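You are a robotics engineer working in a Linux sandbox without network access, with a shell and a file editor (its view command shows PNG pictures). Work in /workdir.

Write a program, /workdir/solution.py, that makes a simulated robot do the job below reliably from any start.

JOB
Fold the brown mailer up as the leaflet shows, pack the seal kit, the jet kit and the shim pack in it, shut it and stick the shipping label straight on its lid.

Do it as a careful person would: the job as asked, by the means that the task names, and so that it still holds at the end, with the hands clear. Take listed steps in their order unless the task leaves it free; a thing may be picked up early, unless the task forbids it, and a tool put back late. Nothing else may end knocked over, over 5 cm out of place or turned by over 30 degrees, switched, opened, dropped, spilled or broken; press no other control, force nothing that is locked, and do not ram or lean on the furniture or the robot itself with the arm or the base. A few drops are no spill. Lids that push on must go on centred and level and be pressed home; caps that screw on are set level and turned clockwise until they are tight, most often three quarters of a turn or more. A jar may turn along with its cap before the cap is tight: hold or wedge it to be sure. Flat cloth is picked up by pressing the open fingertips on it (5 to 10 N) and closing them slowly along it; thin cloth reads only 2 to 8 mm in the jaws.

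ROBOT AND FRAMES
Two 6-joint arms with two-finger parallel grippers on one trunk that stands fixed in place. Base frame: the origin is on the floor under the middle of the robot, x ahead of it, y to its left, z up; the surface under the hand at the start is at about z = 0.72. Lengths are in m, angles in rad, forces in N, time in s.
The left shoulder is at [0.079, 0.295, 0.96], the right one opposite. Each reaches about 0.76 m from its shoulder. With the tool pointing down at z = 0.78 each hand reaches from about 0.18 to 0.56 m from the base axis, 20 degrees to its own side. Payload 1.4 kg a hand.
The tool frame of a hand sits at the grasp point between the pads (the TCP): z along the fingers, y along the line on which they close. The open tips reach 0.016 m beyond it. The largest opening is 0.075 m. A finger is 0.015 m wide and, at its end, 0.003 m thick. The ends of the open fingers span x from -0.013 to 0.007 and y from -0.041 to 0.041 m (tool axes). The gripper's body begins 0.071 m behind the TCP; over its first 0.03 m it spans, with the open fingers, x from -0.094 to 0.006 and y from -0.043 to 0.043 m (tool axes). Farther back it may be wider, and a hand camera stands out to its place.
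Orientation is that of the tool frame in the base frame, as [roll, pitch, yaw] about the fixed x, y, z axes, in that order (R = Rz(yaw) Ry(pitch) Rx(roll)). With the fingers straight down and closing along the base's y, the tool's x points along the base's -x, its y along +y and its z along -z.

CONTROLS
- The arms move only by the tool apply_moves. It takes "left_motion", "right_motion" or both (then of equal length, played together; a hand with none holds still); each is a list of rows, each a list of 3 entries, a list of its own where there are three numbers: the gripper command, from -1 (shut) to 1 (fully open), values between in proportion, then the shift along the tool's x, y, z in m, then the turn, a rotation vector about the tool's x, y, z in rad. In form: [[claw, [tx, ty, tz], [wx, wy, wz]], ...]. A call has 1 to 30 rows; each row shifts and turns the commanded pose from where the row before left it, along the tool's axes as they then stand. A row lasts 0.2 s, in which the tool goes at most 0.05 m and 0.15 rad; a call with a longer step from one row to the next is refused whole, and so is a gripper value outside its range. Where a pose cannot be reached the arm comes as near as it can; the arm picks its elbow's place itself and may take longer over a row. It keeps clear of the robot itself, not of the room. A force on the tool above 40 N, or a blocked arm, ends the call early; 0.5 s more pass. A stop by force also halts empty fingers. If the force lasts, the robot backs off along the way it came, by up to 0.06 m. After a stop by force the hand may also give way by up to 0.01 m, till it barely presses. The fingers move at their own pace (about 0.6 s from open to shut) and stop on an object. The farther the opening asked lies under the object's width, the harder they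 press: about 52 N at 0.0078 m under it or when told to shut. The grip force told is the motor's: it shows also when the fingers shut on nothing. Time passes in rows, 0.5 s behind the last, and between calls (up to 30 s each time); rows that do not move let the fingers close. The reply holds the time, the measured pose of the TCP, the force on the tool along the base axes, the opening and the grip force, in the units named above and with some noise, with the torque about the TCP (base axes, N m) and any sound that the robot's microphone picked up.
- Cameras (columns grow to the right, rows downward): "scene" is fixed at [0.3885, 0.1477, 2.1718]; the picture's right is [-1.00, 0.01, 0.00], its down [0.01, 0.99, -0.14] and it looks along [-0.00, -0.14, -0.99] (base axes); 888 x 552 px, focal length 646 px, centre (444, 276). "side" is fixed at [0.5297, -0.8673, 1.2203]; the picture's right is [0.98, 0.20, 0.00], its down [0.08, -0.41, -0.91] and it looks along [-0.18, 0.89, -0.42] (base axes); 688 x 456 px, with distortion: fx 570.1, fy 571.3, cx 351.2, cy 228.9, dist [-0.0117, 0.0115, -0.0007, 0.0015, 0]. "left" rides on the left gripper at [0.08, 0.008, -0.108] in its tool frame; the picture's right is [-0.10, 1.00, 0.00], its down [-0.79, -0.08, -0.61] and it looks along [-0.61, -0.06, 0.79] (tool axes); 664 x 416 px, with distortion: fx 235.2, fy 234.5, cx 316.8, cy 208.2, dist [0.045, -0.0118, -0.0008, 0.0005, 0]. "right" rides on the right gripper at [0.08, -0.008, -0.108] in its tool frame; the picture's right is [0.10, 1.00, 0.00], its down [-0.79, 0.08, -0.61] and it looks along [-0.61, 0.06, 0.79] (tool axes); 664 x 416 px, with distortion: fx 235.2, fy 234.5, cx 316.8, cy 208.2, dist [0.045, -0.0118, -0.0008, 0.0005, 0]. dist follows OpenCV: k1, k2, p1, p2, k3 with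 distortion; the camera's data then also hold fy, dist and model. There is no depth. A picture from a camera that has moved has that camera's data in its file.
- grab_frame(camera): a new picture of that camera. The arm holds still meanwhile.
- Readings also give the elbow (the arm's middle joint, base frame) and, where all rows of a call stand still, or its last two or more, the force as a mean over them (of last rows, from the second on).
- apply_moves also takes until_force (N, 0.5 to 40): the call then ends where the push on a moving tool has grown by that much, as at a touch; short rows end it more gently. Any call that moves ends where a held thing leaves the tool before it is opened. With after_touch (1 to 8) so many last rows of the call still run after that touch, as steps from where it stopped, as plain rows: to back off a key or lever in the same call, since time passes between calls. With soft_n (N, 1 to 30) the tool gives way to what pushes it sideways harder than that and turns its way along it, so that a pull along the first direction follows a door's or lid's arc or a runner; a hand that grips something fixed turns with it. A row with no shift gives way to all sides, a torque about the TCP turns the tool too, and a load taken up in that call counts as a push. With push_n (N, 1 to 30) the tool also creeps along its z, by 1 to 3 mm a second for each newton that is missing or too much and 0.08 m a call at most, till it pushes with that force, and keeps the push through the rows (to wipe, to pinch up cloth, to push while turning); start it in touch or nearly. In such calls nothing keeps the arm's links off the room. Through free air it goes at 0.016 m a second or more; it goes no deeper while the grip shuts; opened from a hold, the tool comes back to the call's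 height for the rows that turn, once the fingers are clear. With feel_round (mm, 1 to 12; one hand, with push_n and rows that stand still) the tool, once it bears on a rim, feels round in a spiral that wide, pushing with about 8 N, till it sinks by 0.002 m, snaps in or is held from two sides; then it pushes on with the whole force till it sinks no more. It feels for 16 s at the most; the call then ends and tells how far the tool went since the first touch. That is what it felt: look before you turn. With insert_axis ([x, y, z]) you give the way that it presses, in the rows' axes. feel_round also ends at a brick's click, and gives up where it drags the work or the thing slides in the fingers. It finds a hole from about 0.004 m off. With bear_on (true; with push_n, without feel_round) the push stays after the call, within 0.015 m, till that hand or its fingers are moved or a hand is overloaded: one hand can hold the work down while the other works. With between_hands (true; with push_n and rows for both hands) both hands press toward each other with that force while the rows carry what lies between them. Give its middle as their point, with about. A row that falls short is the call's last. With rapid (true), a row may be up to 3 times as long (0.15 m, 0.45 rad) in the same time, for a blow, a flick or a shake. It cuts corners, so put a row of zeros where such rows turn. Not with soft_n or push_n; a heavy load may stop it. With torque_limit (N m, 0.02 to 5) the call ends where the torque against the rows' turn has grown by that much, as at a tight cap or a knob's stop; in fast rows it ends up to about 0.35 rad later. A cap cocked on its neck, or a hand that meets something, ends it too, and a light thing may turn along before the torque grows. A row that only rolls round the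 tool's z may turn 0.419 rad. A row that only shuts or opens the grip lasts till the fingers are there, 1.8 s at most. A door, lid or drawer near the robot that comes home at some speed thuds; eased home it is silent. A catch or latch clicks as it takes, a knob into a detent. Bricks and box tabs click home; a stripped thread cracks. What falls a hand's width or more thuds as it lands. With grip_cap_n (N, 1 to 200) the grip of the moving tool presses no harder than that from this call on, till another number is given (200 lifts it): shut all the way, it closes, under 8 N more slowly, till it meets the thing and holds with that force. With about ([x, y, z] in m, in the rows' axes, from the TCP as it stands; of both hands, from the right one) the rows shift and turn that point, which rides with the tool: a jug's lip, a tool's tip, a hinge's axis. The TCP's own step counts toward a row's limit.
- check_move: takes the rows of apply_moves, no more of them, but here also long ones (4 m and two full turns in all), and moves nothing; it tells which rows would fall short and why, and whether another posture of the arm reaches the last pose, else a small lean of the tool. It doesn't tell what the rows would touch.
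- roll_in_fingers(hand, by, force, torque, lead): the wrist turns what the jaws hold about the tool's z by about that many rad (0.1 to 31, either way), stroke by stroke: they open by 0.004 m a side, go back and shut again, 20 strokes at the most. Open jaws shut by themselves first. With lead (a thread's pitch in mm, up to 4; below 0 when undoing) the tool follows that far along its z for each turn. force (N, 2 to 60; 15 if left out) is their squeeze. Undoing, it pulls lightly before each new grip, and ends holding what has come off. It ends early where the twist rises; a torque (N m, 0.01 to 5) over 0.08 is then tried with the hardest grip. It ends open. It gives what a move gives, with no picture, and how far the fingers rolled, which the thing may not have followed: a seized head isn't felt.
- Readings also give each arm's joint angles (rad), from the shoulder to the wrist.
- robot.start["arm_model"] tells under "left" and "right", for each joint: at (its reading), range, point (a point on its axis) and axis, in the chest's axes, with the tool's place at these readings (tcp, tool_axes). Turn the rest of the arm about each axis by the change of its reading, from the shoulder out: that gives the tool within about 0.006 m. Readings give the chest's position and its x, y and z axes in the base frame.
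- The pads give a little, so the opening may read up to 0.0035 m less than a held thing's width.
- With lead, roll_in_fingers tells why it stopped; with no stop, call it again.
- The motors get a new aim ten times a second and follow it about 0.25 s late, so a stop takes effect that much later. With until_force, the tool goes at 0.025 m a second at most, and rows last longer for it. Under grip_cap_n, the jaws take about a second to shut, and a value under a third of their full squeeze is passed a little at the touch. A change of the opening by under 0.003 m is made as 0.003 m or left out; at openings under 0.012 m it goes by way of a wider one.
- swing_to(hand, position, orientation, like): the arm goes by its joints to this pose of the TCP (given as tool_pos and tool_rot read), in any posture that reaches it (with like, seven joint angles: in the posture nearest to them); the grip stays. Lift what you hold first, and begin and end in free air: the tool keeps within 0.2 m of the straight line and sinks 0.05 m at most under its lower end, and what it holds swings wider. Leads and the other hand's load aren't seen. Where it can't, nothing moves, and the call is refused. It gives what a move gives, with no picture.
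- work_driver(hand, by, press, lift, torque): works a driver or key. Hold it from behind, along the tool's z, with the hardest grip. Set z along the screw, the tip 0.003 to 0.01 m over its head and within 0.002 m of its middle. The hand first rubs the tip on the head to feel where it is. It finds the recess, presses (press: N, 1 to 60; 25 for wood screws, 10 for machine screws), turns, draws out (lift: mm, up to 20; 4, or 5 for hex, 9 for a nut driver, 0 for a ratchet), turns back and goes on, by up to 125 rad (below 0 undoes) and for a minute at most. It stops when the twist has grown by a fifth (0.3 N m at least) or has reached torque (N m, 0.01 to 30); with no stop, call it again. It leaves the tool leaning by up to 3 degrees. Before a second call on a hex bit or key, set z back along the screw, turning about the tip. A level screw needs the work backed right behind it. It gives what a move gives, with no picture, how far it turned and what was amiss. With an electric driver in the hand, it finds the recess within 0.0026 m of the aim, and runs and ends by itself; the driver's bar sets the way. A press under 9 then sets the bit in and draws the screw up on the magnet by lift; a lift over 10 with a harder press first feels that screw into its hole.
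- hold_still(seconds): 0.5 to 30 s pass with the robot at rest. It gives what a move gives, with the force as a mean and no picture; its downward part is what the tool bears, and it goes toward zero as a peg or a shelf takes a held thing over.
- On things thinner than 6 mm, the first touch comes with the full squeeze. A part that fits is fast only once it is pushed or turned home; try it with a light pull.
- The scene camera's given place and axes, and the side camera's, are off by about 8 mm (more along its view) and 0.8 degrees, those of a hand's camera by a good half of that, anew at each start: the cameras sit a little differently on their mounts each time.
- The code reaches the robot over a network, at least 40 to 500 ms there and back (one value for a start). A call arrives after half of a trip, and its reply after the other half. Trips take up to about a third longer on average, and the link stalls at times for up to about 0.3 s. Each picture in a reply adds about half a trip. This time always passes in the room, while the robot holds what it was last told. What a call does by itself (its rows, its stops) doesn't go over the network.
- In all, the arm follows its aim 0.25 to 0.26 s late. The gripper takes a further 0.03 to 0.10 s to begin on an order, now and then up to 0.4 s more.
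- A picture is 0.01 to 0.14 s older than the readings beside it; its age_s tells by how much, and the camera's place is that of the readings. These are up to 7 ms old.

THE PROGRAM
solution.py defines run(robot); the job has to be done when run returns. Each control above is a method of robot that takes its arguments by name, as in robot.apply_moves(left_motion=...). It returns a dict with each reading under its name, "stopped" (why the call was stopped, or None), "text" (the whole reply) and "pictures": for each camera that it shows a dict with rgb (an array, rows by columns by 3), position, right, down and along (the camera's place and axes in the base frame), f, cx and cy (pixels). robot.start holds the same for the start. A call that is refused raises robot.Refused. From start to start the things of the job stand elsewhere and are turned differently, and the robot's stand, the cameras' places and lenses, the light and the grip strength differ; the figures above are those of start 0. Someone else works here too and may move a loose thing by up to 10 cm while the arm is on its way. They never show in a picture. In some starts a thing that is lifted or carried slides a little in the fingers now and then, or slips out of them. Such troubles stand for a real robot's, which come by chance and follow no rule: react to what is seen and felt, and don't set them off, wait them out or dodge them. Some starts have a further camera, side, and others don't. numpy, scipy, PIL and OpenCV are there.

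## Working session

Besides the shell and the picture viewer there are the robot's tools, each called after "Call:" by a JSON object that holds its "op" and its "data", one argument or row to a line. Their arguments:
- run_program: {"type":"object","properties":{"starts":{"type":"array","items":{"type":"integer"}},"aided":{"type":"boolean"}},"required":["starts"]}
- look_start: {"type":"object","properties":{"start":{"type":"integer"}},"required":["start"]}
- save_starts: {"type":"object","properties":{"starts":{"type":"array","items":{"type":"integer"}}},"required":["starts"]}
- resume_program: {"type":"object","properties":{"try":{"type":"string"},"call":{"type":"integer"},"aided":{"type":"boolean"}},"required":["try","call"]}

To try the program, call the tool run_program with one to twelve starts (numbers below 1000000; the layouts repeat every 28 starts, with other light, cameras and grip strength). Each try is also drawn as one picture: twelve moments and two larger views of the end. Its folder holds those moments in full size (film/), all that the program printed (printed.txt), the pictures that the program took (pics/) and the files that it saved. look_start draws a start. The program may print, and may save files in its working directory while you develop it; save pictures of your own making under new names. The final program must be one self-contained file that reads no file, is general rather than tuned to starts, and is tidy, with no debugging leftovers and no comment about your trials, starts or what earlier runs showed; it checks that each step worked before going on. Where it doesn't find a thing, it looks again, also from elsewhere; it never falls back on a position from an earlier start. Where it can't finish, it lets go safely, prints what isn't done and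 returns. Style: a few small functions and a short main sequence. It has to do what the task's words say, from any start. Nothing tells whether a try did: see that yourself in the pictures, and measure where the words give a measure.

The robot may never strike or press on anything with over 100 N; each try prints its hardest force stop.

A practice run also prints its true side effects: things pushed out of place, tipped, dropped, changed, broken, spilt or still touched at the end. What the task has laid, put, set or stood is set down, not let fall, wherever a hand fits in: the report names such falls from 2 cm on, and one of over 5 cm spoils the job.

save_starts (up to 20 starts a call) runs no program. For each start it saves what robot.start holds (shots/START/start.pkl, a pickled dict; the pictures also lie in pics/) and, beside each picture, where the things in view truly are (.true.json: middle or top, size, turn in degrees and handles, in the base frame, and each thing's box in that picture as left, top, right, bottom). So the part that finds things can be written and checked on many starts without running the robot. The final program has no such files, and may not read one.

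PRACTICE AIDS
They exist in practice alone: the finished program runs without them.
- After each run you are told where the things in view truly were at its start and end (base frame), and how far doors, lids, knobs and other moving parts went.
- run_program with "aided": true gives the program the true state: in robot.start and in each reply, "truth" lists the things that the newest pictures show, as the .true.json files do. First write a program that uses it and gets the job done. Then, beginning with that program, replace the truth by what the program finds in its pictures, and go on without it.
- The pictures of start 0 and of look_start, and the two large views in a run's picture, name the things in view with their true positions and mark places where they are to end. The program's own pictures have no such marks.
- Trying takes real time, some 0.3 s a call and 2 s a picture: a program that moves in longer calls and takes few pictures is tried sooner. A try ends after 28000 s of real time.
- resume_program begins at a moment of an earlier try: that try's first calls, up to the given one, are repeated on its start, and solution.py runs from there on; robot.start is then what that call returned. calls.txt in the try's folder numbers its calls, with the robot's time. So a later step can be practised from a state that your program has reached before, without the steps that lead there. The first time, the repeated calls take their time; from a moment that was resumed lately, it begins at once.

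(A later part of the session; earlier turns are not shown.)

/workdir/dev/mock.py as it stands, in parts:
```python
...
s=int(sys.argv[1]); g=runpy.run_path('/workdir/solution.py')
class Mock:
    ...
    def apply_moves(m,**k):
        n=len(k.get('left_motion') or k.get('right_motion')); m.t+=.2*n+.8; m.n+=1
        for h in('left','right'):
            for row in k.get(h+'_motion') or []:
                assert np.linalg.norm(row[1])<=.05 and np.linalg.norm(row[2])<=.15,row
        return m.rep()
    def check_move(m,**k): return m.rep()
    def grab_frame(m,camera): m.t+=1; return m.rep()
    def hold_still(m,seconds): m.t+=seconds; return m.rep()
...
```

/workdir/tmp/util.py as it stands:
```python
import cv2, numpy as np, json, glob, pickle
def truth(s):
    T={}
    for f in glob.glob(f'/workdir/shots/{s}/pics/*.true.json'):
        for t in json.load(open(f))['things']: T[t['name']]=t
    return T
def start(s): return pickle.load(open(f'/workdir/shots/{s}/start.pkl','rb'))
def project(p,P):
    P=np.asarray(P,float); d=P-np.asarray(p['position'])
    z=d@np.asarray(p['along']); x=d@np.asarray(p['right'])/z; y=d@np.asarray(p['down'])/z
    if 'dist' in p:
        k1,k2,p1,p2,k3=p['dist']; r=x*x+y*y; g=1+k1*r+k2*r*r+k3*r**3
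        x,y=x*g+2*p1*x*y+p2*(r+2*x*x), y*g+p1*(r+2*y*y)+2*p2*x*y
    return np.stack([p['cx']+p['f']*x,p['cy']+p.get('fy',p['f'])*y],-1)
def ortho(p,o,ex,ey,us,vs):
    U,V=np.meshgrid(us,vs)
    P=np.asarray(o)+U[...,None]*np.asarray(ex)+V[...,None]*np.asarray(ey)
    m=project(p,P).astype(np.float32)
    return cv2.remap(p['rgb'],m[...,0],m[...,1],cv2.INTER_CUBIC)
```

```bash
cd /workdir
cat > dev/lib2.py <<'E'
import numpy as np, cv2, pickle, time
from scipy.spatial.transform import Rotation as Rot
T0=time.time()
np.set_printoptions(linewidth=200,suppress=True,precision=4)
TABLE=0.72; TIP=0.016; OPEN=.075
KP=np.array([80,80,80,10,10,10.])
U,V,Z=np.eye(3)
def rotv(v):
    v=np.asarray(v,float); a=np.linalg.norm(v)
    if a<1e-12: return np.eye(3)
    k=v/a; K=np.array([[0,-k[2],k[1]],[k[2],0,-k[0]],[-k[1],k[0],0]])
    return np.eye(3)+np.sin(a)*K+(1-np.cos(a))*K@K
def logr(R): return Rot.from_matrix(R).as_rotvec()
def rx(d): return rotv([np.radians(d),0,0])
def ry(d): return rotv([0,np.radians(d),0])
def rz(d): return rotv([0,0,np.radians(d)])
def sin(d): return np.sin(np.radians(d))
def cos(d): return np.cos(np.radians(d))
DOWN=np.diag([-1.,1,-1])
def at(p,R,w=OPEN,side=None,F=(0,0,0),rows=1,step=None):
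    p=np.array(p,float)
    if side is not None: p=p-R[:,1]*np.sign(R[:,1]@side)*w/2
    return dict(p=p,R=R,w=w,F=np.array(F,float),rows=rows,step=step)
HAND={1:'right',-1:'left'}
K6=[0,1,3,4,5,6]
class Hand:
    def __init__(s,start,h,off):
        m=start['arm_model'][h]; c=np.array(start['chest position']); s.name=h
        s.at=np.array(m['at'])[K6]; s.rng=np.array(m['range'])[K6]; s.pt=np.array(m['point'])[K6]+c; s.ax=np.array(m['axis'])[K6]
        s.ax/=np.linalg.norm(s.ax,axis=1)[:,None]
        s.tcp=np.array(m['tcp'])+c; s.R=np.array(m['tool_axes']).T; s.R=Rot.from_matrix(s.R).as_matrix(); s.off=np.radians(off)
        s.q=np.array(start[h+'_joint angles'])[K6]; s.cmd=s.q; s.w=OPEN; s.F=np.zeros(3)
    def fk(s,q):
        R=np.eye(3); t=np.zeros(3); P=[];A=[]
        for i in range(6):
            P.append(R@s.pt[i]+t); A.append(R@s.ax[i])
            Ri=rotv(s.ax[i]*(q[i]-s.at[i])); t=t+R@(s.pt[i]-Ri@s.pt[i]); R=R@Ri
        return R@s.tcp+t,R@s.R,np.array(P),np.array(A)
    def true(s,q):
        p,R,_,_=s.fk(q+s.off); return p+R[:,2]*TIP,R
    def ik(s,p,R,q):
        p=p-R[:,2]*TIP; q=np.array(q)
        for _ in range(60):
            p0,R0,P,A=s.fk(q+s.off); e=np.r_[p-p0,0.3*logr(R@R0.T)]
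            if np.linalg.norm(e)<2e-5: break
            J=np.vstack([np.cross(A,p0-P).T,0.3*A.T])
            d=J.T@np.linalg.solve(J@J.T+1e-4*np.eye(6),e); d*=min(1,0.4/np.abs(d).max())
            q=np.clip(q+d,s.rng[:,0]+.03,s.rng[:,1]-.03)
        return q,np.linalg.norm(e)
    def load(s,q,F):
        p,R,P,A=s.fk(q+s.off); return q+np.cross(A,p+R[:,2]*TIP-P)@F/KP
    def plan(s,way,step,turn=.11):
        q=s.q; p,R=s.true(q); out=[]; F=s.F
        for w in way:
            p1,R1,F1=w['p'],w['R'],w['F']
            v=logr(R.T@R1); n=int(np.ceil(max(w['rows'],np.linalg.norm(p1-p)/(w['step'] or step),np.linalg.norm(v)/turn+np.linalg.norm((F1-F)*[1,1,.4])/4)))
            for i in range(1,n+1):
                q,e=s.ik(p+(p1-p)*i/n,R@rotv(v*i/n),q)
                if e>1e-3: raise RuntimeError(f'{s.name} cannot reach {p+(p1-p)*i/n} {e} {q}')
                f=F+(F1-F)*i/n; out.append((q,s.load(q,f),w['w'],f))
            p,R,F=p1,R1,F1
        return out
    def rows(s,plan):
        out=[]; p,R=s.fk(s.cmd)[:2]
        for q,c,w,f in plan:
            p1,R1=s.fk(c)[:2]; out.append([float(w/.0375-1),(R.T@(p1-p)).tolist(),logr(R.T@R1).tolist()]); p,R=p1,R1
        s.q,s.cmd,s.w,s.F=plan[-1]
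        return out
SHORT={'front wall':'F','back wall':'B','lid':'LID','lid tuck':'TK'}
class Bot:
    def __init__(s,robot,off):
        s.robot=robot; s.r=robot.start; s.seen={}
        st=pickle.load(open('/workdir/shots/24/start.pkl','rb'))
        s.H={h:Hand(st,h,off[h]) for h in('left','right')}
        if any(t['name']=='brown mailer' for t in s.r.get('truth',[])): s.locate()
    def locate(s):
        t=[t for t in s.r['truth'] if t['name']=='brown mailer'][0]
        s.o=np.array([*t['centre'][:2],TABLE]); s.M=rz(t['yaw'])
    def W(s,w): return dict(w,p=s.o+s.M@w['p'],R=s.M@w['R'],F=s.M@w['F'])
    def tip(s,h):
        p,R=s.H[h].true(np.array(s.r[h+'_joint angles'])[K6]); return s.M.T@(p-s.o)
    def here(s,side,d=(0,0,0),**k):
        H=s.H[HAND[side]]; p,R=H.true(H.q); k.setdefault('w',H.w); return at(s.M.T@(p-s.o)+d,s.M.T@R,**k)
    def go(s,step=.035,world=False,say='',**ways):
        opts={k:ways.pop(k) for k in list(ways) if k not in('left','right')}
        plans={h:s.H[h].plan([w if world else s.W(w) for w in way],step) for h,way in ways.items()}
        n=max(map(len,plans.values()))
        plans={h:[p[min(i,len(p)-1)] for i in range(n)] for h,p in plans.items()}
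        for i in range(0,n,30):
            rows={h+'_motion':s.H[h].rows(p[i:i+30]) for h,p in plans.items()}
            t=s.robot.check_move(**rows)['text']
            if 'short' in t: raise RuntimeError(say+t)
            s.r=s.robot.apply_moves(**rows,**opts)
            if s.r['stopped']: print('STOP',s.r['stopped']); break
            if s.sound(): print(s.sound())
        if say=='': return
        print(say,end=' ')
        for h in ways:
            c=s.M.T@(s.H[h].true(s.H[h].q)[0]-s.o); t=s.tip(h); f=lambda x:','.join(f'{a:.0f}' for a in x)
            print(h[0],f(t*1000),'e',f((t-c)*1000),'F',f(s.M.T@s.r[h+'_force']),f"w{s.r[h+'_grip_width']*1000:.0f}",end=' ')
        print(s.state())
    def sound(s):
        return ' '.join(l for l in s.r['text'].split('\n') if any(k in l for k in('sound','hear','click','short','thud','left the')))
    def state(s):
        o=[]
        for t in s.r.get('truth',[]):
            n=t['name']
            if n=='brown mailer':
                d=s.M.T@(np.array(t['centre'])-s.o)*1000; y=(t['yaw']-np.degrees(np.arctan2(s.M[1,0],s.M[0,0]))+180)%360-180
                o.append(f"M{d[0]:.0f},{d[1]:.0f},{d[2]:.0f}/{y:.0f}/{t['tilt']}")
            elif 'now' in t:
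                n=n[13:]; n=SHORT.get(n,''.join(w[0] for w in n.split()))
                if abs(t['now']-s.seen.get(n,0))>1.4: o.append(n+f"={t['now']:.0f}"); s.seen[n]=t['now']
        return ' '.join(o)
    def pic(s,*cs):
        for c in cs:
            x=s.robot.grab_frame(camera=c)
            if 'truth' in x: s.r['truth']=x['truth']; print('pic',s.state())
        return x['pictures'][c]
    def wait(s,t):
        s.r=s.robot.hold_still(seconds=t); print('wait',s.state())
    def ang(s,n): return [t['now'] for t in s.r['truth'] if t['name']=='brown mailer '+n][0]
    def mv(s,side,way,**k): s.go(**{HAND[side]:way},**k)
    def ck(s,name):
        pickle.dump(({h:(H.q,H.cmd,H.w,H.F) for h,H in s.H.items()},s.o,s.M,s.seen,s.robot.n),open(f'ck_{name}.pkl','wb')); print('CK',name,s.robot.n,'sim',s.r['time_s'],'real',round(time.time()-T0))
class Count:
    def __init__(s,robot,n=0): s.r=robot; s.n=n; s.start=robot.start
    def __getattr__(s,k):
        def f(**a): s.n+=1; return getattr(s.r,k)(**a)
        return f
def begin(robot,run=None,ck=None):
    b=Bot(Count(robot),OFF24)
    if ck:
        Q,b.o,b.M,b.seen,b.robot.n=pickle.load(open(f'/workdir/runs/{run:03d}_start24/ck_{ck}.pkl','rb'))
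        for h,x in Q.items(): H=b.H[h]; H.q,H.cmd,H.w,H.F=x
    return b
OFF24={'right':[-.19,.87,-.45,2.09,2.52,3.08],'left':[-.47,.16,.56,.23,.88,5.01]}
E
cat > dev/steps.py <<'E'
def across(s,out=0,front=0,yaw=0):
    "jaws close along u, the hand's back points to +v"
    return ry(s*out)@rx(front)@rz(90+s*yaw)@DOWN
def along(s,out=0,front=0,yaw=0):
    "jaws close along v, the hand's back points to the middle"
    return rx(front)@ry(s*out)@rz(90+s*(90-yaw))@DOWN
def hold(b,s,u=.085,v=0,w=OPEN,lean=30,F=(0,0,-25)):
    R=along(s,lean)
    return [at((s*u,v,.13),R,w),at((s*u,v,.02),R,w),at((s*u,v,.003),R,w,step=.01),at((s*u,v,.003),R,w,F=F)]
def drag(b,s,hinge,out,r,Rf,amax,N,say):
    hinge=np.array(hinge,float); out=np.array(out,float)
    P=lambda d,z,l,**k:at(hinge+out*d+Z*z,Rf(l),OPEN,out,**k)
    way=[P(r+.009,.10,10),P(r+.009,.012,10),P(r+.009,-.001,10,F=-3*Z,step=.008),P(r,-.001,10,F=-3*Z-N*out,rows=4),P(r,0,10,F=-N*out)]
    b.mv(s,way,say=say+' push'); way=[]
    for a in np.arange(6,amax+1,6):
        n=N*np.interp(a,[30,70],[1,.6]); d=out*cos(a)+Z*sin(a); t=Z*cos(a)-out*sin(a)
        way.append(P(r*cos(a),r*sin(a),10-a/9,F=-n*d+1.5*t))
    b.mv(s,way,say=say)
    return P
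def inner(b,s):
    P=drag(b,s,(s*.181,0,0),s*U,.0695,lambda l:across(s,l),90,9,'inner')
    b.mv(s,[P(.015,.078,0),P(.025,.10,0)],say='off')
def back_ear(b,s,over=150):
    P=drag(b,s,(s*.1,.09,0),s*U,.058,lambda l:across(s,l),72,7,'ear')
    b.mv(s,[P(.035,.065,0),P(.045,.075,5)],say='off')
    R=across(s,15); A=lambda a,r,**k:at((s*(.1+r*cos(a)+.004*sin(a)),.09,r*sin(a)-.004*cos(a)),R,0,**k)
    b.mv(s,[at((s*.165,.09,.075),R,0,rows=4),at((s*.165,.09,.012),R,0),A(60,.035),A(90,.04),A(120,.04),A(over,.04),A(over,.04,rows=12)],step=.02,say='over')
    b.mv(s,[A(110,.05),A(80,.08),A(80,.12)],say='off')
def front(b,s,over=146):
    P=drag(b,s,(s*.055,-.0615,0),-V,.071,lambda l:along(s,0,l*.6),72,12,'front')
    b.mv(s,[P(.04,.08,0),P(.05,.09,0)],say='off')
    R=along(s,0,10); A=lambda a,r,**k:at((s*.055,-.0615-r*cos(a)-.004*sin(a),r*sin(a)-.004*cos(a)),R,0,**k)
    b.mv(s,[at((s*.055,-.135,.09),R,0,rows=4),at((s*.055,-.135,.025),R,0),A(60,.05),A(90,.05),A(120,.05),A(over,.05),A(over,.05,rows=12)],step=.02,say='over')
    b.mv(s,[A(110,.06),A(80,.09),A(80,.13)],say='off')
E
cat dev/lib2.py dev/steps.py > solution.py; cat >> solution.py <<'E'
def run(robot):
    b=begin(robot)
    b.go(right=hold(b,1,.09,.07),left=[at((-.22,0,.14),across(-1,10))],say='hold')
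    inner(b,-1); b.ck('a')
    back_ear(b,-1); b.ck('b')
    b.mv(-1,[at((-.12,-.02,.14),across(-1,10,0,40)),at((-.06,-.1,.13),along(-1))])
    front(b,-1); b.pic('scene'); b.ck('c')
E
python3 dev/mock.py 24; rm -f ck_*
```

```text
mock time 51 calls 15
```

Call:
{"op": "run_program", "data": {
  "starts": [24],
  "aided": true
}}

```text
start 24: the program crashed; ended at 42 s after 27 calls; force stops 0; side effects: post box is still touched; post box back is still touched; picture: runs/019_start24/film.png
truly, at the start (base frame, m): brown mailer middle [0.377, -0.019, 0.721], turned -99.0 degrees; seal kit middle [0.435, 0.419, 0.74], turned -98.0 degrees; brown mailer inside top [0.381, -0.02, 0.723], turned -99.0 degrees; jet kit middle [0.593, 0.397, 0.74], turned -98.0 degrees; shim pack middle [0.514, 0.408, 0.74], turned -98.0 degrees; shipping label middle [0.529, -0.328, 0.795], turned -68.0 degrees; label feeder middle [0.564, -0.314, 0.757], turned -68.0 degrees; brown mailer right inner wall middle [0.344, -0.233, 0.721], turned to 0.0 degrees (shut 90.0, open 0.0); brown mailer right wall top middle [0.35, -0.195, 0.721], turned to 0.0 degrees (shut 90.0, open 0.0); brown mailer right outer wall middle [0.356, -0.157, 0.721], turned to 0.0 degrees (shut 90.0, open 0.0); brown mailer right back ear middle [0.452, -0.16, 0.721], turned to 0.0 degrees (shut 90.0, open 0.0); brown mailer right lid wing middle [0.55, -0.166, 0.721], turned to 0.0 degrees (shut 90.0, open 0.0); brown mailer right front ear middle [0.263, -0.131, 0.721], turned to -0.0 degrees (shut 90.0, open 0.0); parts order board middle [0.512, 0.398, 0.734], turned 172.0 degrees; brown mailer left inner wall middle [0.41, 0.194, 0.721], turned to 0.0 degrees (shut 90.0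, open 0.0)
truly, at the end (base frame, m): brown mailer middle [0.393, -0.018, 0.722], turned -104.0 degrees; seal kit middle [0.435, 0.419, 0.74], turned -98.0 degrees; brown mailer inside top [0.397, -0.019, 0.723], turned -104.0 degrees; jet kit middle [0.593, 0.397, 0.74], turned -98.0 degrees; shim pack middle [0.514, 0.408, 0.74], turned -98.0 degrees; shipping label middle [0.529, -0.328, 0.795], turned -68.0 degrees; brown mailer right back ear middle [0.455, -0.165, 0.722], turned to 1.3 degrees (shut 90.0, open 0.0); brown mailer right outer wall middle [0.359, -0.153, 0.722], turned to 0.5 degrees (shut 90.0, open 0.0); brown mailer back wall middle [0.487, -0.042, 0.721], turned to -0.0 degrees (shut 90.0, open 0.0); brown mailer right wall top middle [0.35, -0.191, 0.722], turned to 0.0 degrees (shut 90.0, open 0.0); brown mailer front wall middle [0.299, 0.005, 0.722], turned to -0.0 degrees (shut 90.0, open 0.0); brown mailer right lid wing middle [0.551, -0.18, 0.722], turned to 1.3 degrees (shut 90.0, open 0.0); brown mailer left front ear middle [0.331, 0.129, 0.722], turned to 0.5 degrees (shut 90.0, open 0.0); brown mailer right inner wall middle [0.341, -0.228, 0.723], turned to 0.0 degrees (shut 90.0, open 0.0); brown mailer lid middle [0.58, -0.065, 0.722], turned to 0.1 degrees (shut 90.0, open 0.0); brown mailer left outer wall middle [0.427, 0.117, 0.722], turned to 0.1 degrees (shut 90.0, open 0.0)
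truly, parts that move: brown mailer right inner wall turns from 90 (shut) to 0 (open) degrees: 0 at the start, 0 to 0 on the way, 0 at the end; brown mailer right wall top turns from 90 (shut) to 0 (open) degrees: 0 at the start, 0 to 0 on the way, 0 at the end; brown mailer right outer wall turns from 90 (shut) to 0 (open) degrees: 0 at the start, 0 to 0.5 on the way, 0.5 at the end; brown mailer right back ear turns from 90 (shut) to 0 (open) degrees: 0 at the start, 0 to 1.3 on the way, 1.3 at the end; brown mailer right lid wing turns from 90 (shut) to 0 (open) degrees: 0 at the start, 0 to 1.3 on the way, 1.3 at the end; brown mailer right front ear turns from 90 (shut) to 0 (open) degrees: -0 at the start, -0 to -0 on the way, 0 at the end; brown mailer left inner wall turns from 90 (shut) to 0 (open) degrees: 0 at the start, 0 to 67.5 on the way, 30.9 at the end; brown mailer back wall turns from 90 (shut) to 0 (open) degrees: -0 at the start, -0 to -0 on the way, -0 at the end
hold r 96,64,-2 e 6,-6,-5 F 1,-1,23 w75 l -222,0,141 e -2,0,1 F 0,-1,-0 w75 M0,0,2/0/0
inner push l -209,-0,6 e 5,-0,-0 F -8,5,-2 w75 M0,0,2/0/0
inner l -151,1,67 e -8,1,-2 F -4,-5,4 w75 M1,0,2/0/0 liw=68 lwt=14
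off l -171,-1,96 e -2,-1,-4 F -0,-1,-3 w75 M1,0,2/0/0 liw=31 lwt=2
CK a 8 sim 13.6 real 39
ear push l -117,89,8 e 4,-1,2 F -7,-4,-0 w75 M1,0,2/0/0 lbe=3
ear l -78,90,55 e 2,0,-2 F -3,-3,2 w75 M1,0,2/0/0 lbe=73
off l -107,89,76 e 0,-1,-2 F 3,9,0 w75 M1,0,2/0/0 lbe=34
over l -74,91,27 e -7,1,3 F -2,-1,1 w0 M1,0,2/0/0 lbe=135
off l -125,87,113 e -1,-3,-5 F 1,3,-2 w0 M1,0,2/0/0 lbe=75
CK b 18 sim 30.0 real 97
front push l -69,-72,11 e -14,23,8 F -5,-10,0 w75 M-3,15,2/-5/0 F=3
front l -49,-28,60 e 6,18,-9 F -0,-2,1 w75 M-3,16,2/-5/0 F=-0
off l -56,-72,87 e -1,2,-3 F 3,3,-1 w75 M-3,16,2/-5/0
Traceback (most recent call last):
  File "solution.py", line 178, in run
    front(b,-1); b.pic('scene'); b.ck('c')
    ~~~~~^^^^^^
  File "solution.py", line 170, in front
    b.mv(s,[at((s*.055,-.135,.09),R,0,rows=4),at((s*.055,-.135,.025),R,0),A(60,.05),A(90,.05),A(120,.05),A(over,.05),A(over,.05,rows=12)],step=.02,say='over')
    ~~~~^^^^^^^^^^^^^^^^^^^^^^^^^^^^^^^^^^^^^^^^^^^^^^^^^^^^^^^^^^^^^^^^^^^^^^^^^^^^^^^^^^^^^^^^^^^^^^^^^^^^^^^^^^^^^^^^^^^^^^^^^^^^^^^^^^^^^^^^^^^^^^^^^^^^^^
  File "solution.py", line 123, in mv
    def mv(s,side,way,**k): s.go(**{HAND[side]:way},**k)
                            ~~~~^^^^^^^^^^^^^^^^^^^^^^^^
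  File "solution.py", line 92, in go
    if 'short' in t: raise RuntimeError(say+t)
                     ^^^^^^^^^^^^^^^^^^^^^^^^^
RuntimeError: overleft hand would fall short: row 5, 6, 7, 8 (row 5: the arm would meet the robot's body; short by 0.008 m and 0.0 rad; another posture of the arm reaches the last pose)
```

```bash
cd /workdir; python3 - <<'E'
s=open('dev/steps.py').read()
a=s.index("def back_ear")
s=s[:a]+'''def settle(b,s,n=2,rows=3,say='settle'):
    H=b.H[HAND[s]]
    for _ in range(n):
        q=np.array(b.r[H.name+'_joint angles'])[K6]; e=H.true(H.q)[0]-H.true(q)[0]
        p,R,P,A=H.fk(H.q+H.off); J=np.cross(A,p+R[:,2]*TIP-P); C=J.T@(J/KP[:,None])
        b.mv(s,[b.here(s,F=b.M.T@(H.F+.8*np.linalg.solve(C,e)),rows=1),b.here(s,F=b.M.T@(H.F+.8*np.linalg.solve(C,e)),rows=rows)],say=say)
def back_ear(b,s,over=150):
    P=drag(b,s,(s*.1,.09,0),s*U,.058,lambda l:across(s,l),72,7,'ear')
    b.mv(s,[P(.035,.065,0),P(.045,.075,5)],say='off')
    R=across(s,15); A=lambda a,r,**k:at((s*(.1+r*cos(a)+.003*sin(a)),.09,r*sin(a)-.003*cos(a)),R,0,**k)
    b.mv(s,[at((s*.165,.09,.075),R,0,rows=4),at((s*.165,.09,.012),R,0),A(60,.035),A(90,.04),A(120,.045),A(over,.045,F=-1.5*Z)],step=.02,say='over')
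    settle(b,s,rows=6)
    b.mv(s,[A(110,.05),A(80,.08),A(80,.12)],say='off')
def front(b,s,u,over=146):
    P=drag(b,s,(u,-.0615,0),-V,.071,lambda l:along(s,0,l*.6),72,12,'front')
    b.mv(s,[P(.04,.08,0),P(.05,.09,0),dict(P(.05,.09,0),w=0,rows=3)],say='off')
    R=along(s,0,5); A=lambda a,r,**k:at((u,-.0615-r*cos(a)-.003*sin(a),r*sin(a)-.003*cos(a)),R,0,**k)
    b.mv(s,[at((u,-.135,.09),R,0),at((u,-.135,.025),R,0),A(60,.05),A(90,.05),A(120,.05),A(over,.05,F=-3*Z)],step=.02,say='over')
    settle(b,s,rows=6)
    b.mv(s,[A(110,.06),A(80,.09),A(80,.13)],say='off')
'''
open('dev/steps.py','w').write(s)
E
cat dev/lib2.py dev/steps.py > solution.py; cat >> solution.py <<'E'
def run(robot):
    b=begin(robot,19,'b')
    b.mv(1,[b.here(1),b.here(1,(0,0,.03))]+hold(b,1,.025,.085,lean=35,F=(0,-5,-25))[1:],say='hold')
    b.mv(-1,[at((-.12,-.02,.14),across(-1,10,0,40)),at((-.06,-.1,.13),along(-1))])
    front(b,-1,.025); b.pic('scene'); b.ck('c')
E
python3 dev/mock.py 24; rm -f ck_*
```

```text
['']
['run:182', 'mv:123', 'go:93', 'f:129', 'apply_moves:17'] AssertionError([1.0, [0.03905055296382511, 0.04045562231598773, 0.010825497628044054], [-0.10793206362669767, 0.10716387538857444, 0.08855615846836425]])
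mock time 3 calls 1
```

Call:
{"op": "resume_program", "data": {
  "try": "019_start24",
  "call": 18,
  "aided": true
}}

```text
start 24: the program crashed; ended at 30 s after 2 calls; force stops 0; side effects: post box is still touched; post box back is still touched; picture: runs/020_start24/film.png
truly, at the start (base frame, m): brown mailer middle [0.377, -0.019, 0.721], turned -99.0 degrees; seal kit middle [0.435, 0.419, 0.74], turned -98.0 degrees; brown mailer inside top [0.381, -0.02, 0.723], turned -99.0 degrees; jet kit middle [0.593, 0.397, 0.74], turned -98.0 degrees; shim pack middle [0.514, 0.408, 0.74], turned -98.0 degrees; shipping label middle [0.529, -0.328, 0.795], turned -68.0 degrees; label feeder middle [0.564, -0.314, 0.757], turned -68.0 degrees; brown mailer right inner wall middle [0.344, -0.233, 0.721], turned to 0.0 degrees (shut 90.0, open 0.0); brown mailer right wall top middle [0.35, -0.195, 0.721], turned to 0.0 degrees (shut 90.0, open 0.0); brown mailer right outer wall middle [0.356, -0.157, 0.721], turned to 0.0 degrees (shut 90.0, open 0.0); brown mailer right back ear middle [0.452, -0.16, 0.721], turned to 0.0 degrees (shut 90.0, open 0.0); brown mailer right lid wing middle [0.55, -0.166, 0.721], turned to 0.0 degrees (shut 90.0, open 0.0); brown mailer right front ear middle [0.263, -0.131, 0.721], turned to -0.0 degrees (shut 90.0, open 0.0); parts order board middle [0.512, 0.398, 0.734], turned 172.0 degrees; brown mailer left inner wall middle [0.41, 0.194, 0.721], turned to 0.0 degrees (shut 90.0, open 0.0)
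truly, at the end (base frame, m): brown mailer middle [0.377, -0.02, 0.722], turned -99.0 degrees; seal kit middle [0.435, 0.419, 0.74], turned -98.0 degrees; brown mailer inside top [0.381, -0.02, 0.723], turned -99.0 degrees; jet kit middle [0.593, 0.397, 0.74], turned -98.0 degrees; shim pack middle [0.514, 0.408, 0.74], turned -98.0 degrees; shipping label middle [0.529, -0.328, 0.795], turned -68.0 degrees; brown mailer right back ear middle [0.452, -0.16, 0.722], turned to 0.0 degrees (shut 90.0, open 0.0); brown mailer right outer wall middle [0.356, -0.157, 0.722], turned to 0.0 degrees (shut 90.0, open 0.0); brown mailer back wall middle [0.473, -0.034, 0.721], turned to -0.0 degrees (shut 90.0, open 0.0); brown mailer left back ear middle [0.488, 0.072, 0.748], turned to 74.7 degrees (shut 90.0, open 0.0); brown mailer right wall top middle [0.35, -0.196, 0.722], turned to -0.0 degrees (shut 90.0, open 0.0); brown mailer right lid wing middle [0.55, -0.166, 0.722], turned to 0.0 degrees (shut 90.0, open 0.0); brown mailer right inner wall middle [0.344, -0.233, 0.722], turned to -0.0 degrees (shut 90.0, open 0.0); brown mailer lid middle [0.567, -0.049, 0.721], turned to 0.0 degrees (shut 90.0, open 0.0); brown mailer left outer wall middle [0.398, 0.118, 0.722], turned to -0.0 degrees (shut 90.0, open 0.0); brown mailer left inner wall middle [0.409, 0.188, 0.741], turned to 30.9 degrees (shut 90.0, open 0.0)
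truly, parts that move: brown mailer right inner wall turns from 90 (shut) to 0 (open) degrees: 0 at the start, 0 to 0 on the way, -0 at the end; brown mailer right wall top turns from 90 (shut) to 0 (open) degrees: 0 at the start, 0 to 0 on the way, -0 at the end; brown mailer right outer wall turns from 90 (shut) to 0 (open) degrees: 0 at the start, 0 to 0 on the way, 0 at the end; brown mailer right back ear turns from 90 (shut) to 0 (open) degrees: 0 at the start, 0 to 0 on the way, 0 at the end; brown mailer right lid wing turns from 90 (shut) to 0 (open) degrees: 0 at the start, 0 to 0 on the way, 0 at the end; brown mailer right front ear turns from 90 (shut) to 0 (open) degrees: -0 at the start, -0 to -0 on the way, 0 at the end; brown mailer left inner wall turns from 90 (shut) to 0 (open) degrees: 0 at the start, 0 to 67.5 on the way, 30.9 at the end; brown mailer back wall turns from 90 (shut) to 0 (open) degrees: -0 at the start, -0 to -0 on the way, -0 at the end
Traceback (most recent call last):
  File "solution.py", line 182, in run
    b.mv(1,[b.here(1),b.here(1,(0,0,.03))]+hold(b,1,.025,.085,lean=35,F=(0,-5,-25))[1:],say='hold')
    ~~~~^^^^^^^^^^^^^^^^^^^^^^^^^^^^^^^^^^^^^^^^^^^^^^^^^^^^^^^^^^^^^^^^^^^^^^^^^^^^^^^^^^^^^^^^^^^
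  File "solution.py", line 123, in mv
    def mv(s,side,way,**k): s.go(**{HAND[side]:way},**k)
                            ~~~~^^^^^^^^^^^^^^^^^^^^^^^^
  File "solution.py", line 93, in go
    s.r=s.robot.apply_moves(**rows,**opts)
        ~~~~~~~~~~~~~~~~~~~^^^^^^^^^^^^^^^
  File "solution.py", line 129, in f
    def f(**a): s.n+=1; return getattr(s.r,k)(**a)
                               ~~~~~~~~~~~~~~^^^^^
Refused: row 9 steps farther than a row can; nothing moved
```

```bash
cd /workdir; python3 - <<'E'
s=open('dev/lib2.py').read()
s=s.replace("""                f=F+(F1-F)*i/n; out.append((q,s.load(q,f),w['w'],f))
""","""                f=F+(F1-F)*i/n; c=s.load(q,f); (a,A),(b,B)=s.fk(c0)[:2],s.fk(c)[:2]
                m=int(max(np.linalg.norm(b-a)/.046,np.linalg.norm(logr(A.T@B))/.14))+1
                out+=[(q,c0+(c-c0)*j/m,w['w'],f) for j in range(1,m+1)]; c0=c
""").replace("out=[]; F=s.F","out=[]; F=s.F; c0=s.cmd")
s=s.replace("np.linalg.norm(v)/turn+np.linalg.norm((F1-F)*[1,1,.4])/4)","np.linalg.norm(v)/turn,np.linalg.norm((F1-F)*[1,1,.4])/4)").replace("turn=.11","turn=.13")
open('dev/lib2.py','w').write(s)
E
cat > dev/mk <<'E'
#!/bin/bash
# usage: dev/mk <<'E' (run function) E
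cd /workdir; cat > dev/main.py; cat dev/lib2.py dev/steps.py dev/main.py > solution.py; python3 dev/mock.py 24; rm -f ck_*
E
chmod +x dev/mk; dev/mk <<'E'
def run(robot):
    b=begin(robot,19,'b')
    b.mv(1,[b.here(1),b.here(1,(0,0,.03))]+hold(b,1,.025,.085,lean=35,F=(0,-5,-25))[1:],say='hold')
    b.mv(-1,[at((-.12,-.02,.14),across(-1,10,0,40)),at((-.06,-.1,.13),along(-1))])
    front(b,-1,.025); b.pic('scene'); b.ck('c')
E
```

```text
mock time 42 calls 10
```

Call:
{"op": "resume_program", "data": {
  "try": "019_start24",
  "call": 18,
  "aided": true
}}

```text
start 24: the program crashed; ended at 47 s after 11 calls; force stops 0; side effects: post box is still touched; picture: runs/021_start24/film.png
truly, at the start (base frame, m): brown mailer middle [0.377, -0.019, 0.721], turned -99.0 degrees; seal kit middle [0.435, 0.419, 0.74], turned -98.0 degrees; brown mailer inside top [0.381, -0.02, 0.723], turned -99.0 degrees; jet kit middle [0.593, 0.397, 0.74], turned -98.0 degrees; shim pack middle [0.514, 0.408, 0.74], turned -98.0 degrees; shipping label middle [0.529, -0.328, 0.795], turned -68.0 degrees; label feeder middle [0.564, -0.314, 0.757], turned -68.0 degrees; brown mailer right inner wall middle [0.344, -0.233, 0.721], turned to 0.0 degrees (shut 90.0, open 0.0); brown mailer right wall top middle [0.35, -0.195, 0.721], turned to 0.0 degrees (shut 90.0, open 0.0); brown mailer right outer wall middle [0.356, -0.157, 0.721], turned to 0.0 degrees (shut 90.0, open 0.0); brown mailer right back ear middle [0.452, -0.16, 0.721], turned to 0.0 degrees (shut 90.0, open 0.0); brown mailer right lid wing middle [0.55, -0.166, 0.721], turned to 0.0 degrees (shut 90.0, open 0.0); brown mailer right front ear middle [0.263, -0.131, 0.721], turned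 to -0.0 degrees (shut 90.0, open 0.0); parts order board middle [0.512, 0.398, 0.734], turned 172.0 degrees; brown mailer left inner wall middle [0.41, 0.194, 0.721], turned to 0.0 degrees (shut 90.0, open 0.0)
truly, at the end (base frame, m): brown mailer middle [0.424, -0.034, 0.721], turned -95.0 degrees; seal kit middle [0.435, 0.419, 0.74], turned -98.0 degrees; brown mailer inside top [0.428, -0.034, 0.723], turned -95.0 degrees; jet kit middle [0.593, 0.397, 0.74], turned -98.0 degrees; shim pack middle [0.514, 0.408, 0.74], turned -98.0 degrees; shipping label middle [0.529, -0.328, 0.795], turned -68.0 degrees; brown mailer back wall middle [0.521, -0.042, 0.721], turned to -0.0 degrees (shut 90.0, open 0.0); brown mailer front wall middle [0.328, -0.026, 0.722], turned to 0.5 degrees (shut 90.0, open 0.0); brown mailer right back ear middle [0.509, -0.169, 0.722], turned to 0.0 degrees (shut 90.0, open 0.0); brown mailer right outer wall middle [0.413, -0.172, 0.722], turned to 0.0 degrees (shut 90.0, open 0.0); brown mailer left back ear middle [0.529, 0.065, 0.748], turned to 74.5 degrees (shut 90.0, open 0.0); brown mailer right front ear middle [0.318, -0.153, 0.722], turned to 0.0 degrees (shut 90.0, open 0.0); brown mailer lid middle [0.616, -0.05, 0.722], turned to 0.0 degrees (shut 90.0, open 0.0); brown mailer right wall top middle [0.41, -0.211, 0.722], turned to -0.0 degrees (shut 90.0, open 0.0); brown mailer left front ear middle [0.34, 0.101, 0.722], turned to 0.1 degrees (shut 90.0, open 0.0); brown mailer left outer wall middle [0.436, 0.105, 0.722], turned to 0.0 degrees (shut 90.0, open 0.0)
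truly, parts that move: brown mailer right inner wall turns from 90 (shut) to 0 (open) degrees: 0 at the start, 0 to 0 on the way, -0 at the end; brown mailer right wall top turns from 90 (shut) to 0 (open) degrees: 0 at the start, 0 to 0 on the way, -0 at the end; brown mailer right outer wall turns from 90 (shut) to 0 (open) degrees: 0 at the start, 0 to 0 on the way, 0 at the end; brown mailer right back ear turns from 90 (shut) to 0 (open) degrees: 0 at the start, 0 to 0 on the way, 0 at the end; brown mailer right lid wing turns from 90 (shut) to 0 (open) degrees: 0 at the start, 0 to 0 on the way, 0 at the end; brown mailer right front ear turns from 90 (shut) to 0 (open) degrees: -0 at the start, -0 to -0 on the way, 0 at the end; brown mailer left inner wall turns from 90 (shut) to 0 (open) degrees: 0 at the start, 0 to 30.9 on the way, 30.9 at the end; brown mailer back wall turns from 90 (shut) to 0 (open) degrees: -0 at the start, -0 to -0 on the way, -0 at the end
STOP stopped in row 14 (right hand): the arm was blocked (hand on something outside); the commanded pose is now the measured one
hold r 24,88,5 e -1,3,2 F 0,0,1 w75 M0,0,2/0/0
front push l 36,-44,17 e 11,51,13 F 2,-2,-2 w75 M6,49,2/4/0 F=2
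front l 36,-27,43 e 11,19,-25 F -0,0,-1 w75 M7,49,1/4/0 F=0
off l 31,-77,68 e 6,-3,-22 F -1,0,-1 w0 M7,49,1/4/0
Traceback (most recent call last):
  File "solution.py", line 186, in run
    front(b,-1,.025); b.pic('scene'); b.ck('c')
    ~~~~~^^^^^^^^^^^
  File "solution.py", line 179, in front
    b.mv(s,[at((u,-.135,.09),R,0),at((u,-.135,.025),R,0),A(60,.05),A(90,.05),A(120,.05),A(over,.05,F=-3*Z)],step=.02,say='over')
    ~~~~^^^^^^^^^^^^^^^^^^^^^^^^^^^^^^^^^^^^^^^^^^^^^^^^^^^^^^^^^^^^^^^^^^^^^^^^^^^^^^^^^^^^^^^^^^^^^^^^^^^^^^^^^^^^^^^^^^^^^^^^
  File "solution.py", line 125, in mv
    def mv(s,side,way,**k): s.go(**{HAND[side]:way},**k)
                            ~~~~^^^^^^^^^^^^^^^^^^^^^^^^
  File "solution.py", line 94, in go
    if 'short' in t: raise RuntimeError(say+t)
                     ^^^^^^^^^^^^^^^^^^^^^^^^^
RuntimeError: overleft hand would fall short: row 4, 5, 6, 7, 8, 16, 17 (row 4: the arm would meet the robot's body; short by 0.007 m and 0.017 rad; another posture of the arm reaches the last pose)
```

View /workdir/runs/021_start24/film.png

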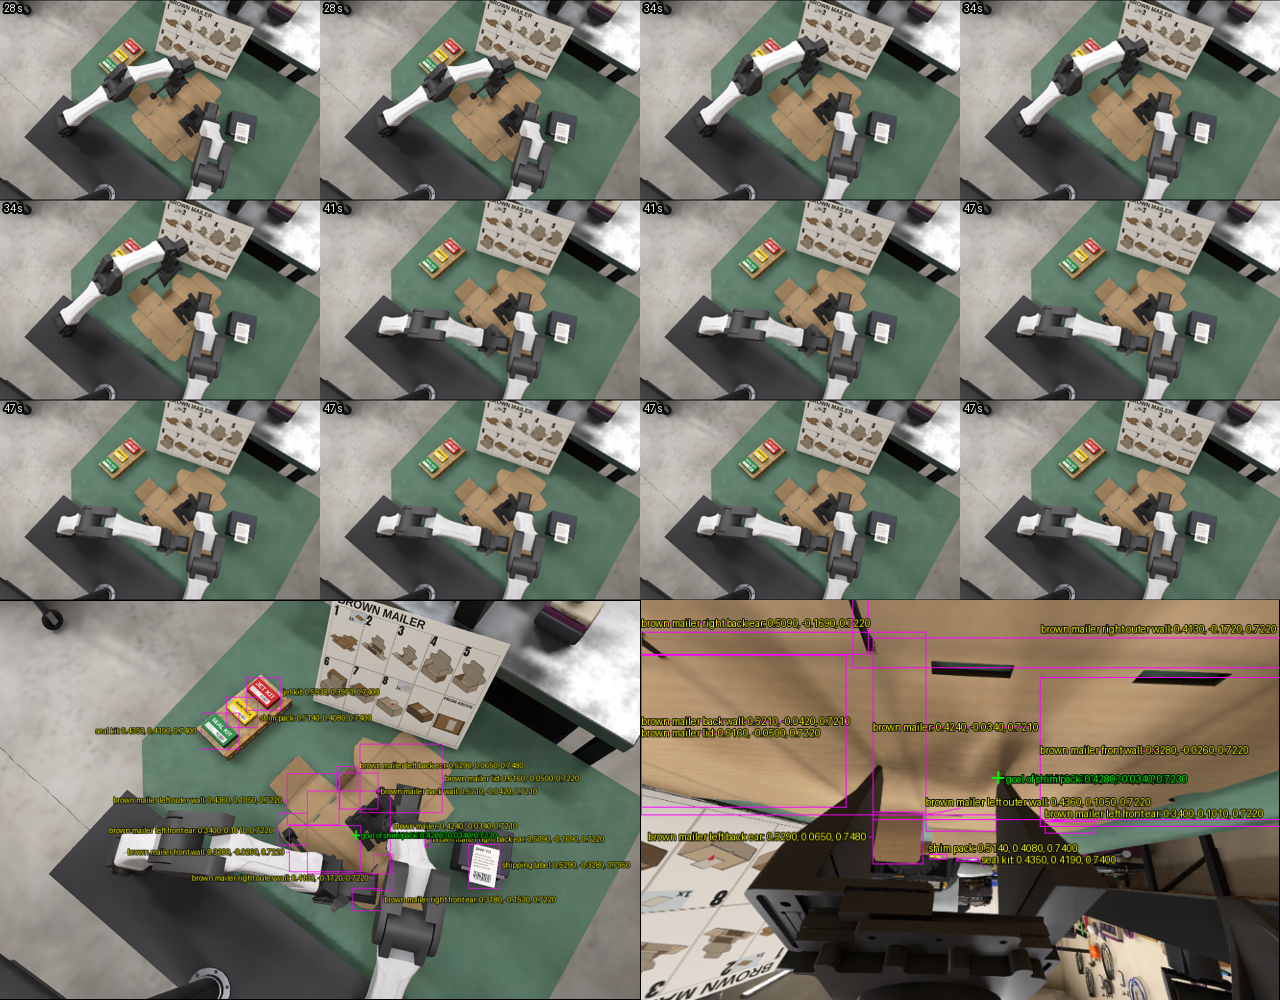

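```bash
cd /workdir; cat runs/021_start24/calls.txt | tail -12; cat > tmp/a.py <<'E'
import runpy,pickle,numpy as np
g=runpy.run_path('/workdir/solution.py'); globals().update(g)
st=pickle.load(open('/workdir/shots/24/start.pkl','rb'))
o=np.array([.377,-.019,.72]);M=rz(-99)
for h,p,R,F in(('right',(.09,.07,0),along(1,30),(0,0,-25)),('right',(.025,.085,0),along(1,35),(0,-5,-25)),('right',(.025,.085,0),along(1,35),(0,0,-25)),('right',(.025,.085,0),along(1,10),(0,0,-25)),('left',(-.055,-.095,0),along(-1,0,6),(0,12,-3)),('left',(-.21,0,0),across(-1,10),(9,0,-3))):
    H=Hand(st,h,OFF24[h]); q,e=H.ik(o+M@p,M@R,H.q); c=H.load(q,M@np.array(F,float)); a,A=H.fk(q)[:2]; b,B=H.fk(c)[:2]
    print(np.round(M.T@(b-a)*1000),round(np.linalg.norm(b-a)*1000),round(np.linalg.norm(logr(A.T@B)),2),np.round(np.degrees(c-q),1),np.round(np.degrees(q)))
E
python3 tmp/a.py
```

```text
18 30.0 s apply_moves
19 30.1 s check_move
20 34.1 s apply_moves
21 34.3 s check_move
22 37.5 s apply_moves
23 37.6 s check_move
24 40.9 s apply_moves
25 41.0 s check_move
26 44.1 s apply_moves
27 44.2 s check_move
28 46.9 s apply_moves
29 47.0 s check_move
[ 58. -67. -61.] 108 0.32 [ 0.   7.   3.9  6.4  6.4 -0. ] [ 20.  41. 110.  11.  61. -61.]
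[  85. -118.  -80.] 166 0.53 [ 1.1  8.6  5.7 15.   4.4  1.3] [ 25.  47. 100.   9.  59. -54.]
[ 77. -76. -80.] 134 0.4 [ 0.   7.9  4.4  9.2  7.6 -0. ] [ 25.  47. 100.   9.  59. -54.]
[ 39. -49. -73.] 96 0.21 [ 0.   8.   4.   0.1 -1.2 -0. ] [ 33.  57.  75.  39.  80. -51.]
[24. 74. 26.] 82 0.3 [ -1.8  -0.8  -2.4 -12.5   7.9  -2.9] [ 55.  39. 113.  23.  93. -50.]
[41. -3.  2.] 41 0.15 [ 2.3  0.7  0.2 -1.5 -8.6  2.1] [13. 48. 96. 35. 79. -2.]
```

```bash
cd /workdir
python3 - <<'E'
s=open('dev/lib2.py').read()
s=s.replace("""print('STOP',s.r['stopped']); break""","""
                print('STOP',s.r['stopped'])
                for h,H in s.H.items(): H.q=H.cmd=np.array(s.r[h+'_joint angles'])[K6]; H.F=np.zeros(3)
                if not opts.get('until_force'): raise RuntimeError('stop')
                break""")
open('dev/lib2.py','w').write(s)
s=open('dev/steps.py').read()
s=s.replace("along(s,0,l*.6),72,12,'front')","along(s,0,l*.6),84,9.5,'front')").replace("P(.04,.08,0),P(.05,.09,0),dict(P(.05,.09,0),w=0,rows=3)","P(.025,.082,0),P(.04,.095,0),dict(P(.04,.095,0),w=0,rows=3)")
s=s.replace("R=along(s,0,5)","R=along(s,0,0)").replace("at((u,-.135,.09),R,0),at((u,-.135,.025),R,0)","at((u,-.13,.09),R,0),at((u,-.13,.03),R,0)")
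open('dev/steps.py','w').write(s)
E
dev/mk <<'E'
def run(robot):
    b=begin(robot,19,'b')
    b.mv(-1,[at((-.17,0,.14),across(-1,10,0,40))])
    b.mv(1,[b.here(1),b.here(1,(0,0,.03))]+hold(b,1,-.01,.105,lean=15,F=(0,-1,-23))[1:],say='hold')
    b.mv(-1,[at((-.06,-.1,.13),along(-1))])
    front(b,-1,-.025); b.pic('scene'); b.ck('c')
E
```

```text
mock time 41 calls 11
```

Call:
{"op": "resume_program", "data": {
  "try": "019_start24",
  "call": 18,
  "aided": true
}}

```text
start 24: the program crashed; ended at 36 s after 5 calls; force stops 0; side effects: post box back is still touched; post box lid is still touched; picture: runs/022_start24/film.png
truly, at the start (base frame, m): brown mailer middle [0.377, -0.019, 0.721], turned -99.0 degrees; seal kit middle [0.435, 0.419, 0.74], turned -98.0 degrees; brown mailer inside top [0.381, -0.02, 0.723], turned -99.0 degrees; jet kit middle [0.593, 0.397, 0.74], turned -98.0 degrees; shim pack middle [0.514, 0.408, 0.74], turned -98.0 degrees; shipping label middle [0.529, -0.328, 0.795], turned -68.0 degrees; label feeder middle [0.564, -0.314, 0.757], turned -68.0 degrees; brown mailer right inner wall middle [0.344, -0.233, 0.721], turned to 0.0 degrees (shut 90.0, open 0.0); brown mailer right wall top middle [0.35, -0.195, 0.721], turned to 0.0 degrees (shut 90.0, open 0.0); brown mailer right outer wall middle [0.356, -0.157, 0.721], turned to 0.0 degrees (shut 90.0, open 0.0); brown mailer right back ear middle [0.452, -0.16, 0.721], turned to 0.0 degrees (shut 90.0, open 0.0); brown mailer right lid wing middle [0.55, -0.166, 0.721], turned to 0.0 degrees (shut 90.0, open 0.0); brown mailer right front ear middle [0.263, -0.131, 0.721], turned to -0.0 degrees (shut 90.0, open 0.0); parts order board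 middle [0.512, 0.398, 0.734], turned 172.0 degrees; brown mailer left inner wall middle [0.41, 0.194, 0.721], turned to 0.0 degrees (shut 90.0, open 0.0)
truly, at the end (base frame, m): brown mailer middle [0.377, -0.02, 0.722], turned -99.0 degrees; seal kit middle [0.435, 0.419, 0.74], turned -98.0 degrees; brown mailer inside top [0.381, -0.02, 0.723], turned -99.0 degrees; jet kit middle [0.593, 0.397, 0.74], turned -98.0 degrees; shim pack middle [0.514, 0.408, 0.74], turned -98.0 degrees; shipping label middle [0.529, -0.328, 0.795], turned -68.0 degrees; brown mailer back wall middle [0.473, -0.034, 0.721], turned to -0.0 degrees (shut 90.0, open 0.0); brown mailer lid middle [0.567, -0.048, 0.721], turned to 0.0 degrees (shut 90.0, open 0.0); brown mailer left back ear middle [0.488, 0.072, 0.748], turned to 74.7 degrees (shut 90.0, open 0.0); brown mailer right back ear middle [0.453, -0.16, 0.722], turned to 0.0 degrees (shut 90.0, open 0.0); brown mailer left lid wing middle [0.585, 0.069, 0.722], turned to 0.0 degrees (shut 90.0, open 0.0); brown mailer left inner wall middle [0.409, 0.189, 0.741], turned to 30.9 degrees (shut 90.0, open 0.0); brown mailer right lid wing middle [0.55, -0.166, 0.722], turned to 0.0 degrees (shut 90.0, open 0.0); brown mailer left wall top middle [0.404, 0.156, 0.722], turned to 2.0 degrees (shut 90.0, open 0.0); brown mailer left outer wall middle [0.398, 0.118, 0.722], turned to 0.0 degrees (shut 90.0, open 0.0); brown mailer tuck flap middle [0.658, -0.062, 0.722], turned to 0.0 degrees (shut 90.0, open 0.0)
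truly, parts that move: brown mailer right inner wall turns from 90 (shut) to 0 (open) degrees: 0 at the start, 0 to 0 on the way, -0 at the end; brown mailer right wall top turns from 90 (shut) to 0 (open) degrees: 0 at the start, 0 to 0 on the way, -0 at the end; brown mailer right outer wall turns from 90 (shut) to 0 (open) degrees: 0 at the start, 0 to 0 on the way, 0 at the end; brown mailer right back ear turns from 90 (shut) to 0 (open) degrees: 0 at the start, 0 to 0 on the way, 0 at the end; brown mailer right lid wing turns from 90 (shut) to 0 (open) degrees: 0 at the start, 0 to 0 on the way, 0 at the end; brown mailer right front ear turns from 90 (shut) to 0 (open) degrees: -0 at the start, -0 to -0 on the way, -0 at the end; brown mailer left inner wall turns from 90 (shut) to 0 (open) degrees: 0 at the start, 0 to 30.9 on the way, 30.9 at the end; brown mailer back wall turns from 90 (shut) to 0 (open) degrees: -0 at the start, -0 to -0 on the way, -0 at the end
hold r -7,100,-4 e 3,-5,-7 F -1,0,21 w75 M1,0,2/0/0
Traceback (most recent call last):
  File "solution.py", line 190, in run
    b.mv(-1,[at((-.06,-.1,.13),along(-1))])
    ~~~~^^^^^^^^^^^^^^^^^^^^^^^^^^^^^^^^^^^
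  File "solution.py", line 129, in mv
    def mv(s,side,way,**k): s.go(**{HAND[side]:way},**k)
                            ~~~~^^^^^^^^^^^^^^^^^^^^^^^^
  File "solution.py", line 94, in go
    if 'short' in t: raise RuntimeError(say+t)
                     ^^^^^^^^^^^^^^^^^^^^^^^^^
RuntimeError: left hand would fall short: row 7 (row 7: the arm would meet the other arm; short by 0.022 m and 0.122 rad; no clear posture reaches the last pose from here; it does with the tool turned by [-0.227, -0.14, 0.0] rad about the base axes)
```

```bash
cd /workdir; dev/mk <<'E'
import re
def run(robot):
    b=begin(robot); rng=np.random.default_rng(1); L,R=b.H['left'],b.H['right']; L.off=R.off=np.zeros(6); out=[]
    def rows(H,poses):
        p,A=H.fk(H.cmd)[:2]; o=[]
        for q in poses:
            p1,A1=H.fk(q)[:2]; o.append([H.w/.0375-1,(A.T@(p1-p)).tolist(),logr(A.T@A1).tolist()]); p,A=p1,A1
        return o
    def rnd(s):
        a=rng.uniform(0,360); return rotv(np.radians(rng.uniform(0,35))*np.array([cos(a),sin(a),0]))@rz(s*rng.uniform(-40,120))@DOWN
    def line(H,p0,p1,A,n):
        q=H.q; o=[]
        for k in np.linspace(0,1,n):
            q,e=H.ik(p0+(p1-p0)*k,A,q)
            if e>1e-3: break
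            o.append(q)
        return o
    for w in(OPEN,0):
        if w==0: b.go(left=[b.here(-1,w=0,rows=5)],right=[b.here(1,w=0,rows=5)])
        n=0
        while n<130:
            pr=np.array([rng.uniform(.3,.48),rng.uniform(-.12,0),rng.uniform(.72,.85)]); qr,e=R.ik(pr,rnd(1),R.q)
            if e>1e-3: continue
            if n<100:
                p1=pr+rng.normal(0,.04,3)+[0,0,.03]; a=rng.uniform(0,170); p0=p1+.29*np.array([cos(a),sin(a),rng.uniform(0,.3)])
            else:
                qr=R.q; p0=np.array([.36,rng.uniform(-.05,.3),rng.uniform(.72,.9)]); p1=p0-[.23,0,0]
            ql=line(L,p0,p1,rnd(-1),30)
            if len(ql)<22: continue
            n+=1
            t=robot.check_move(left_motion=rows(L,ql),right_motion=rows(R,[qr]*len(ql)))['text']
            out.append((w,ql,qr,t))
    pickle.dump(out,open('col.pkl','wb')); print(time.time()-T0)
E
rm -f col.pkl
```

```text
mock time 2 calls 1
```

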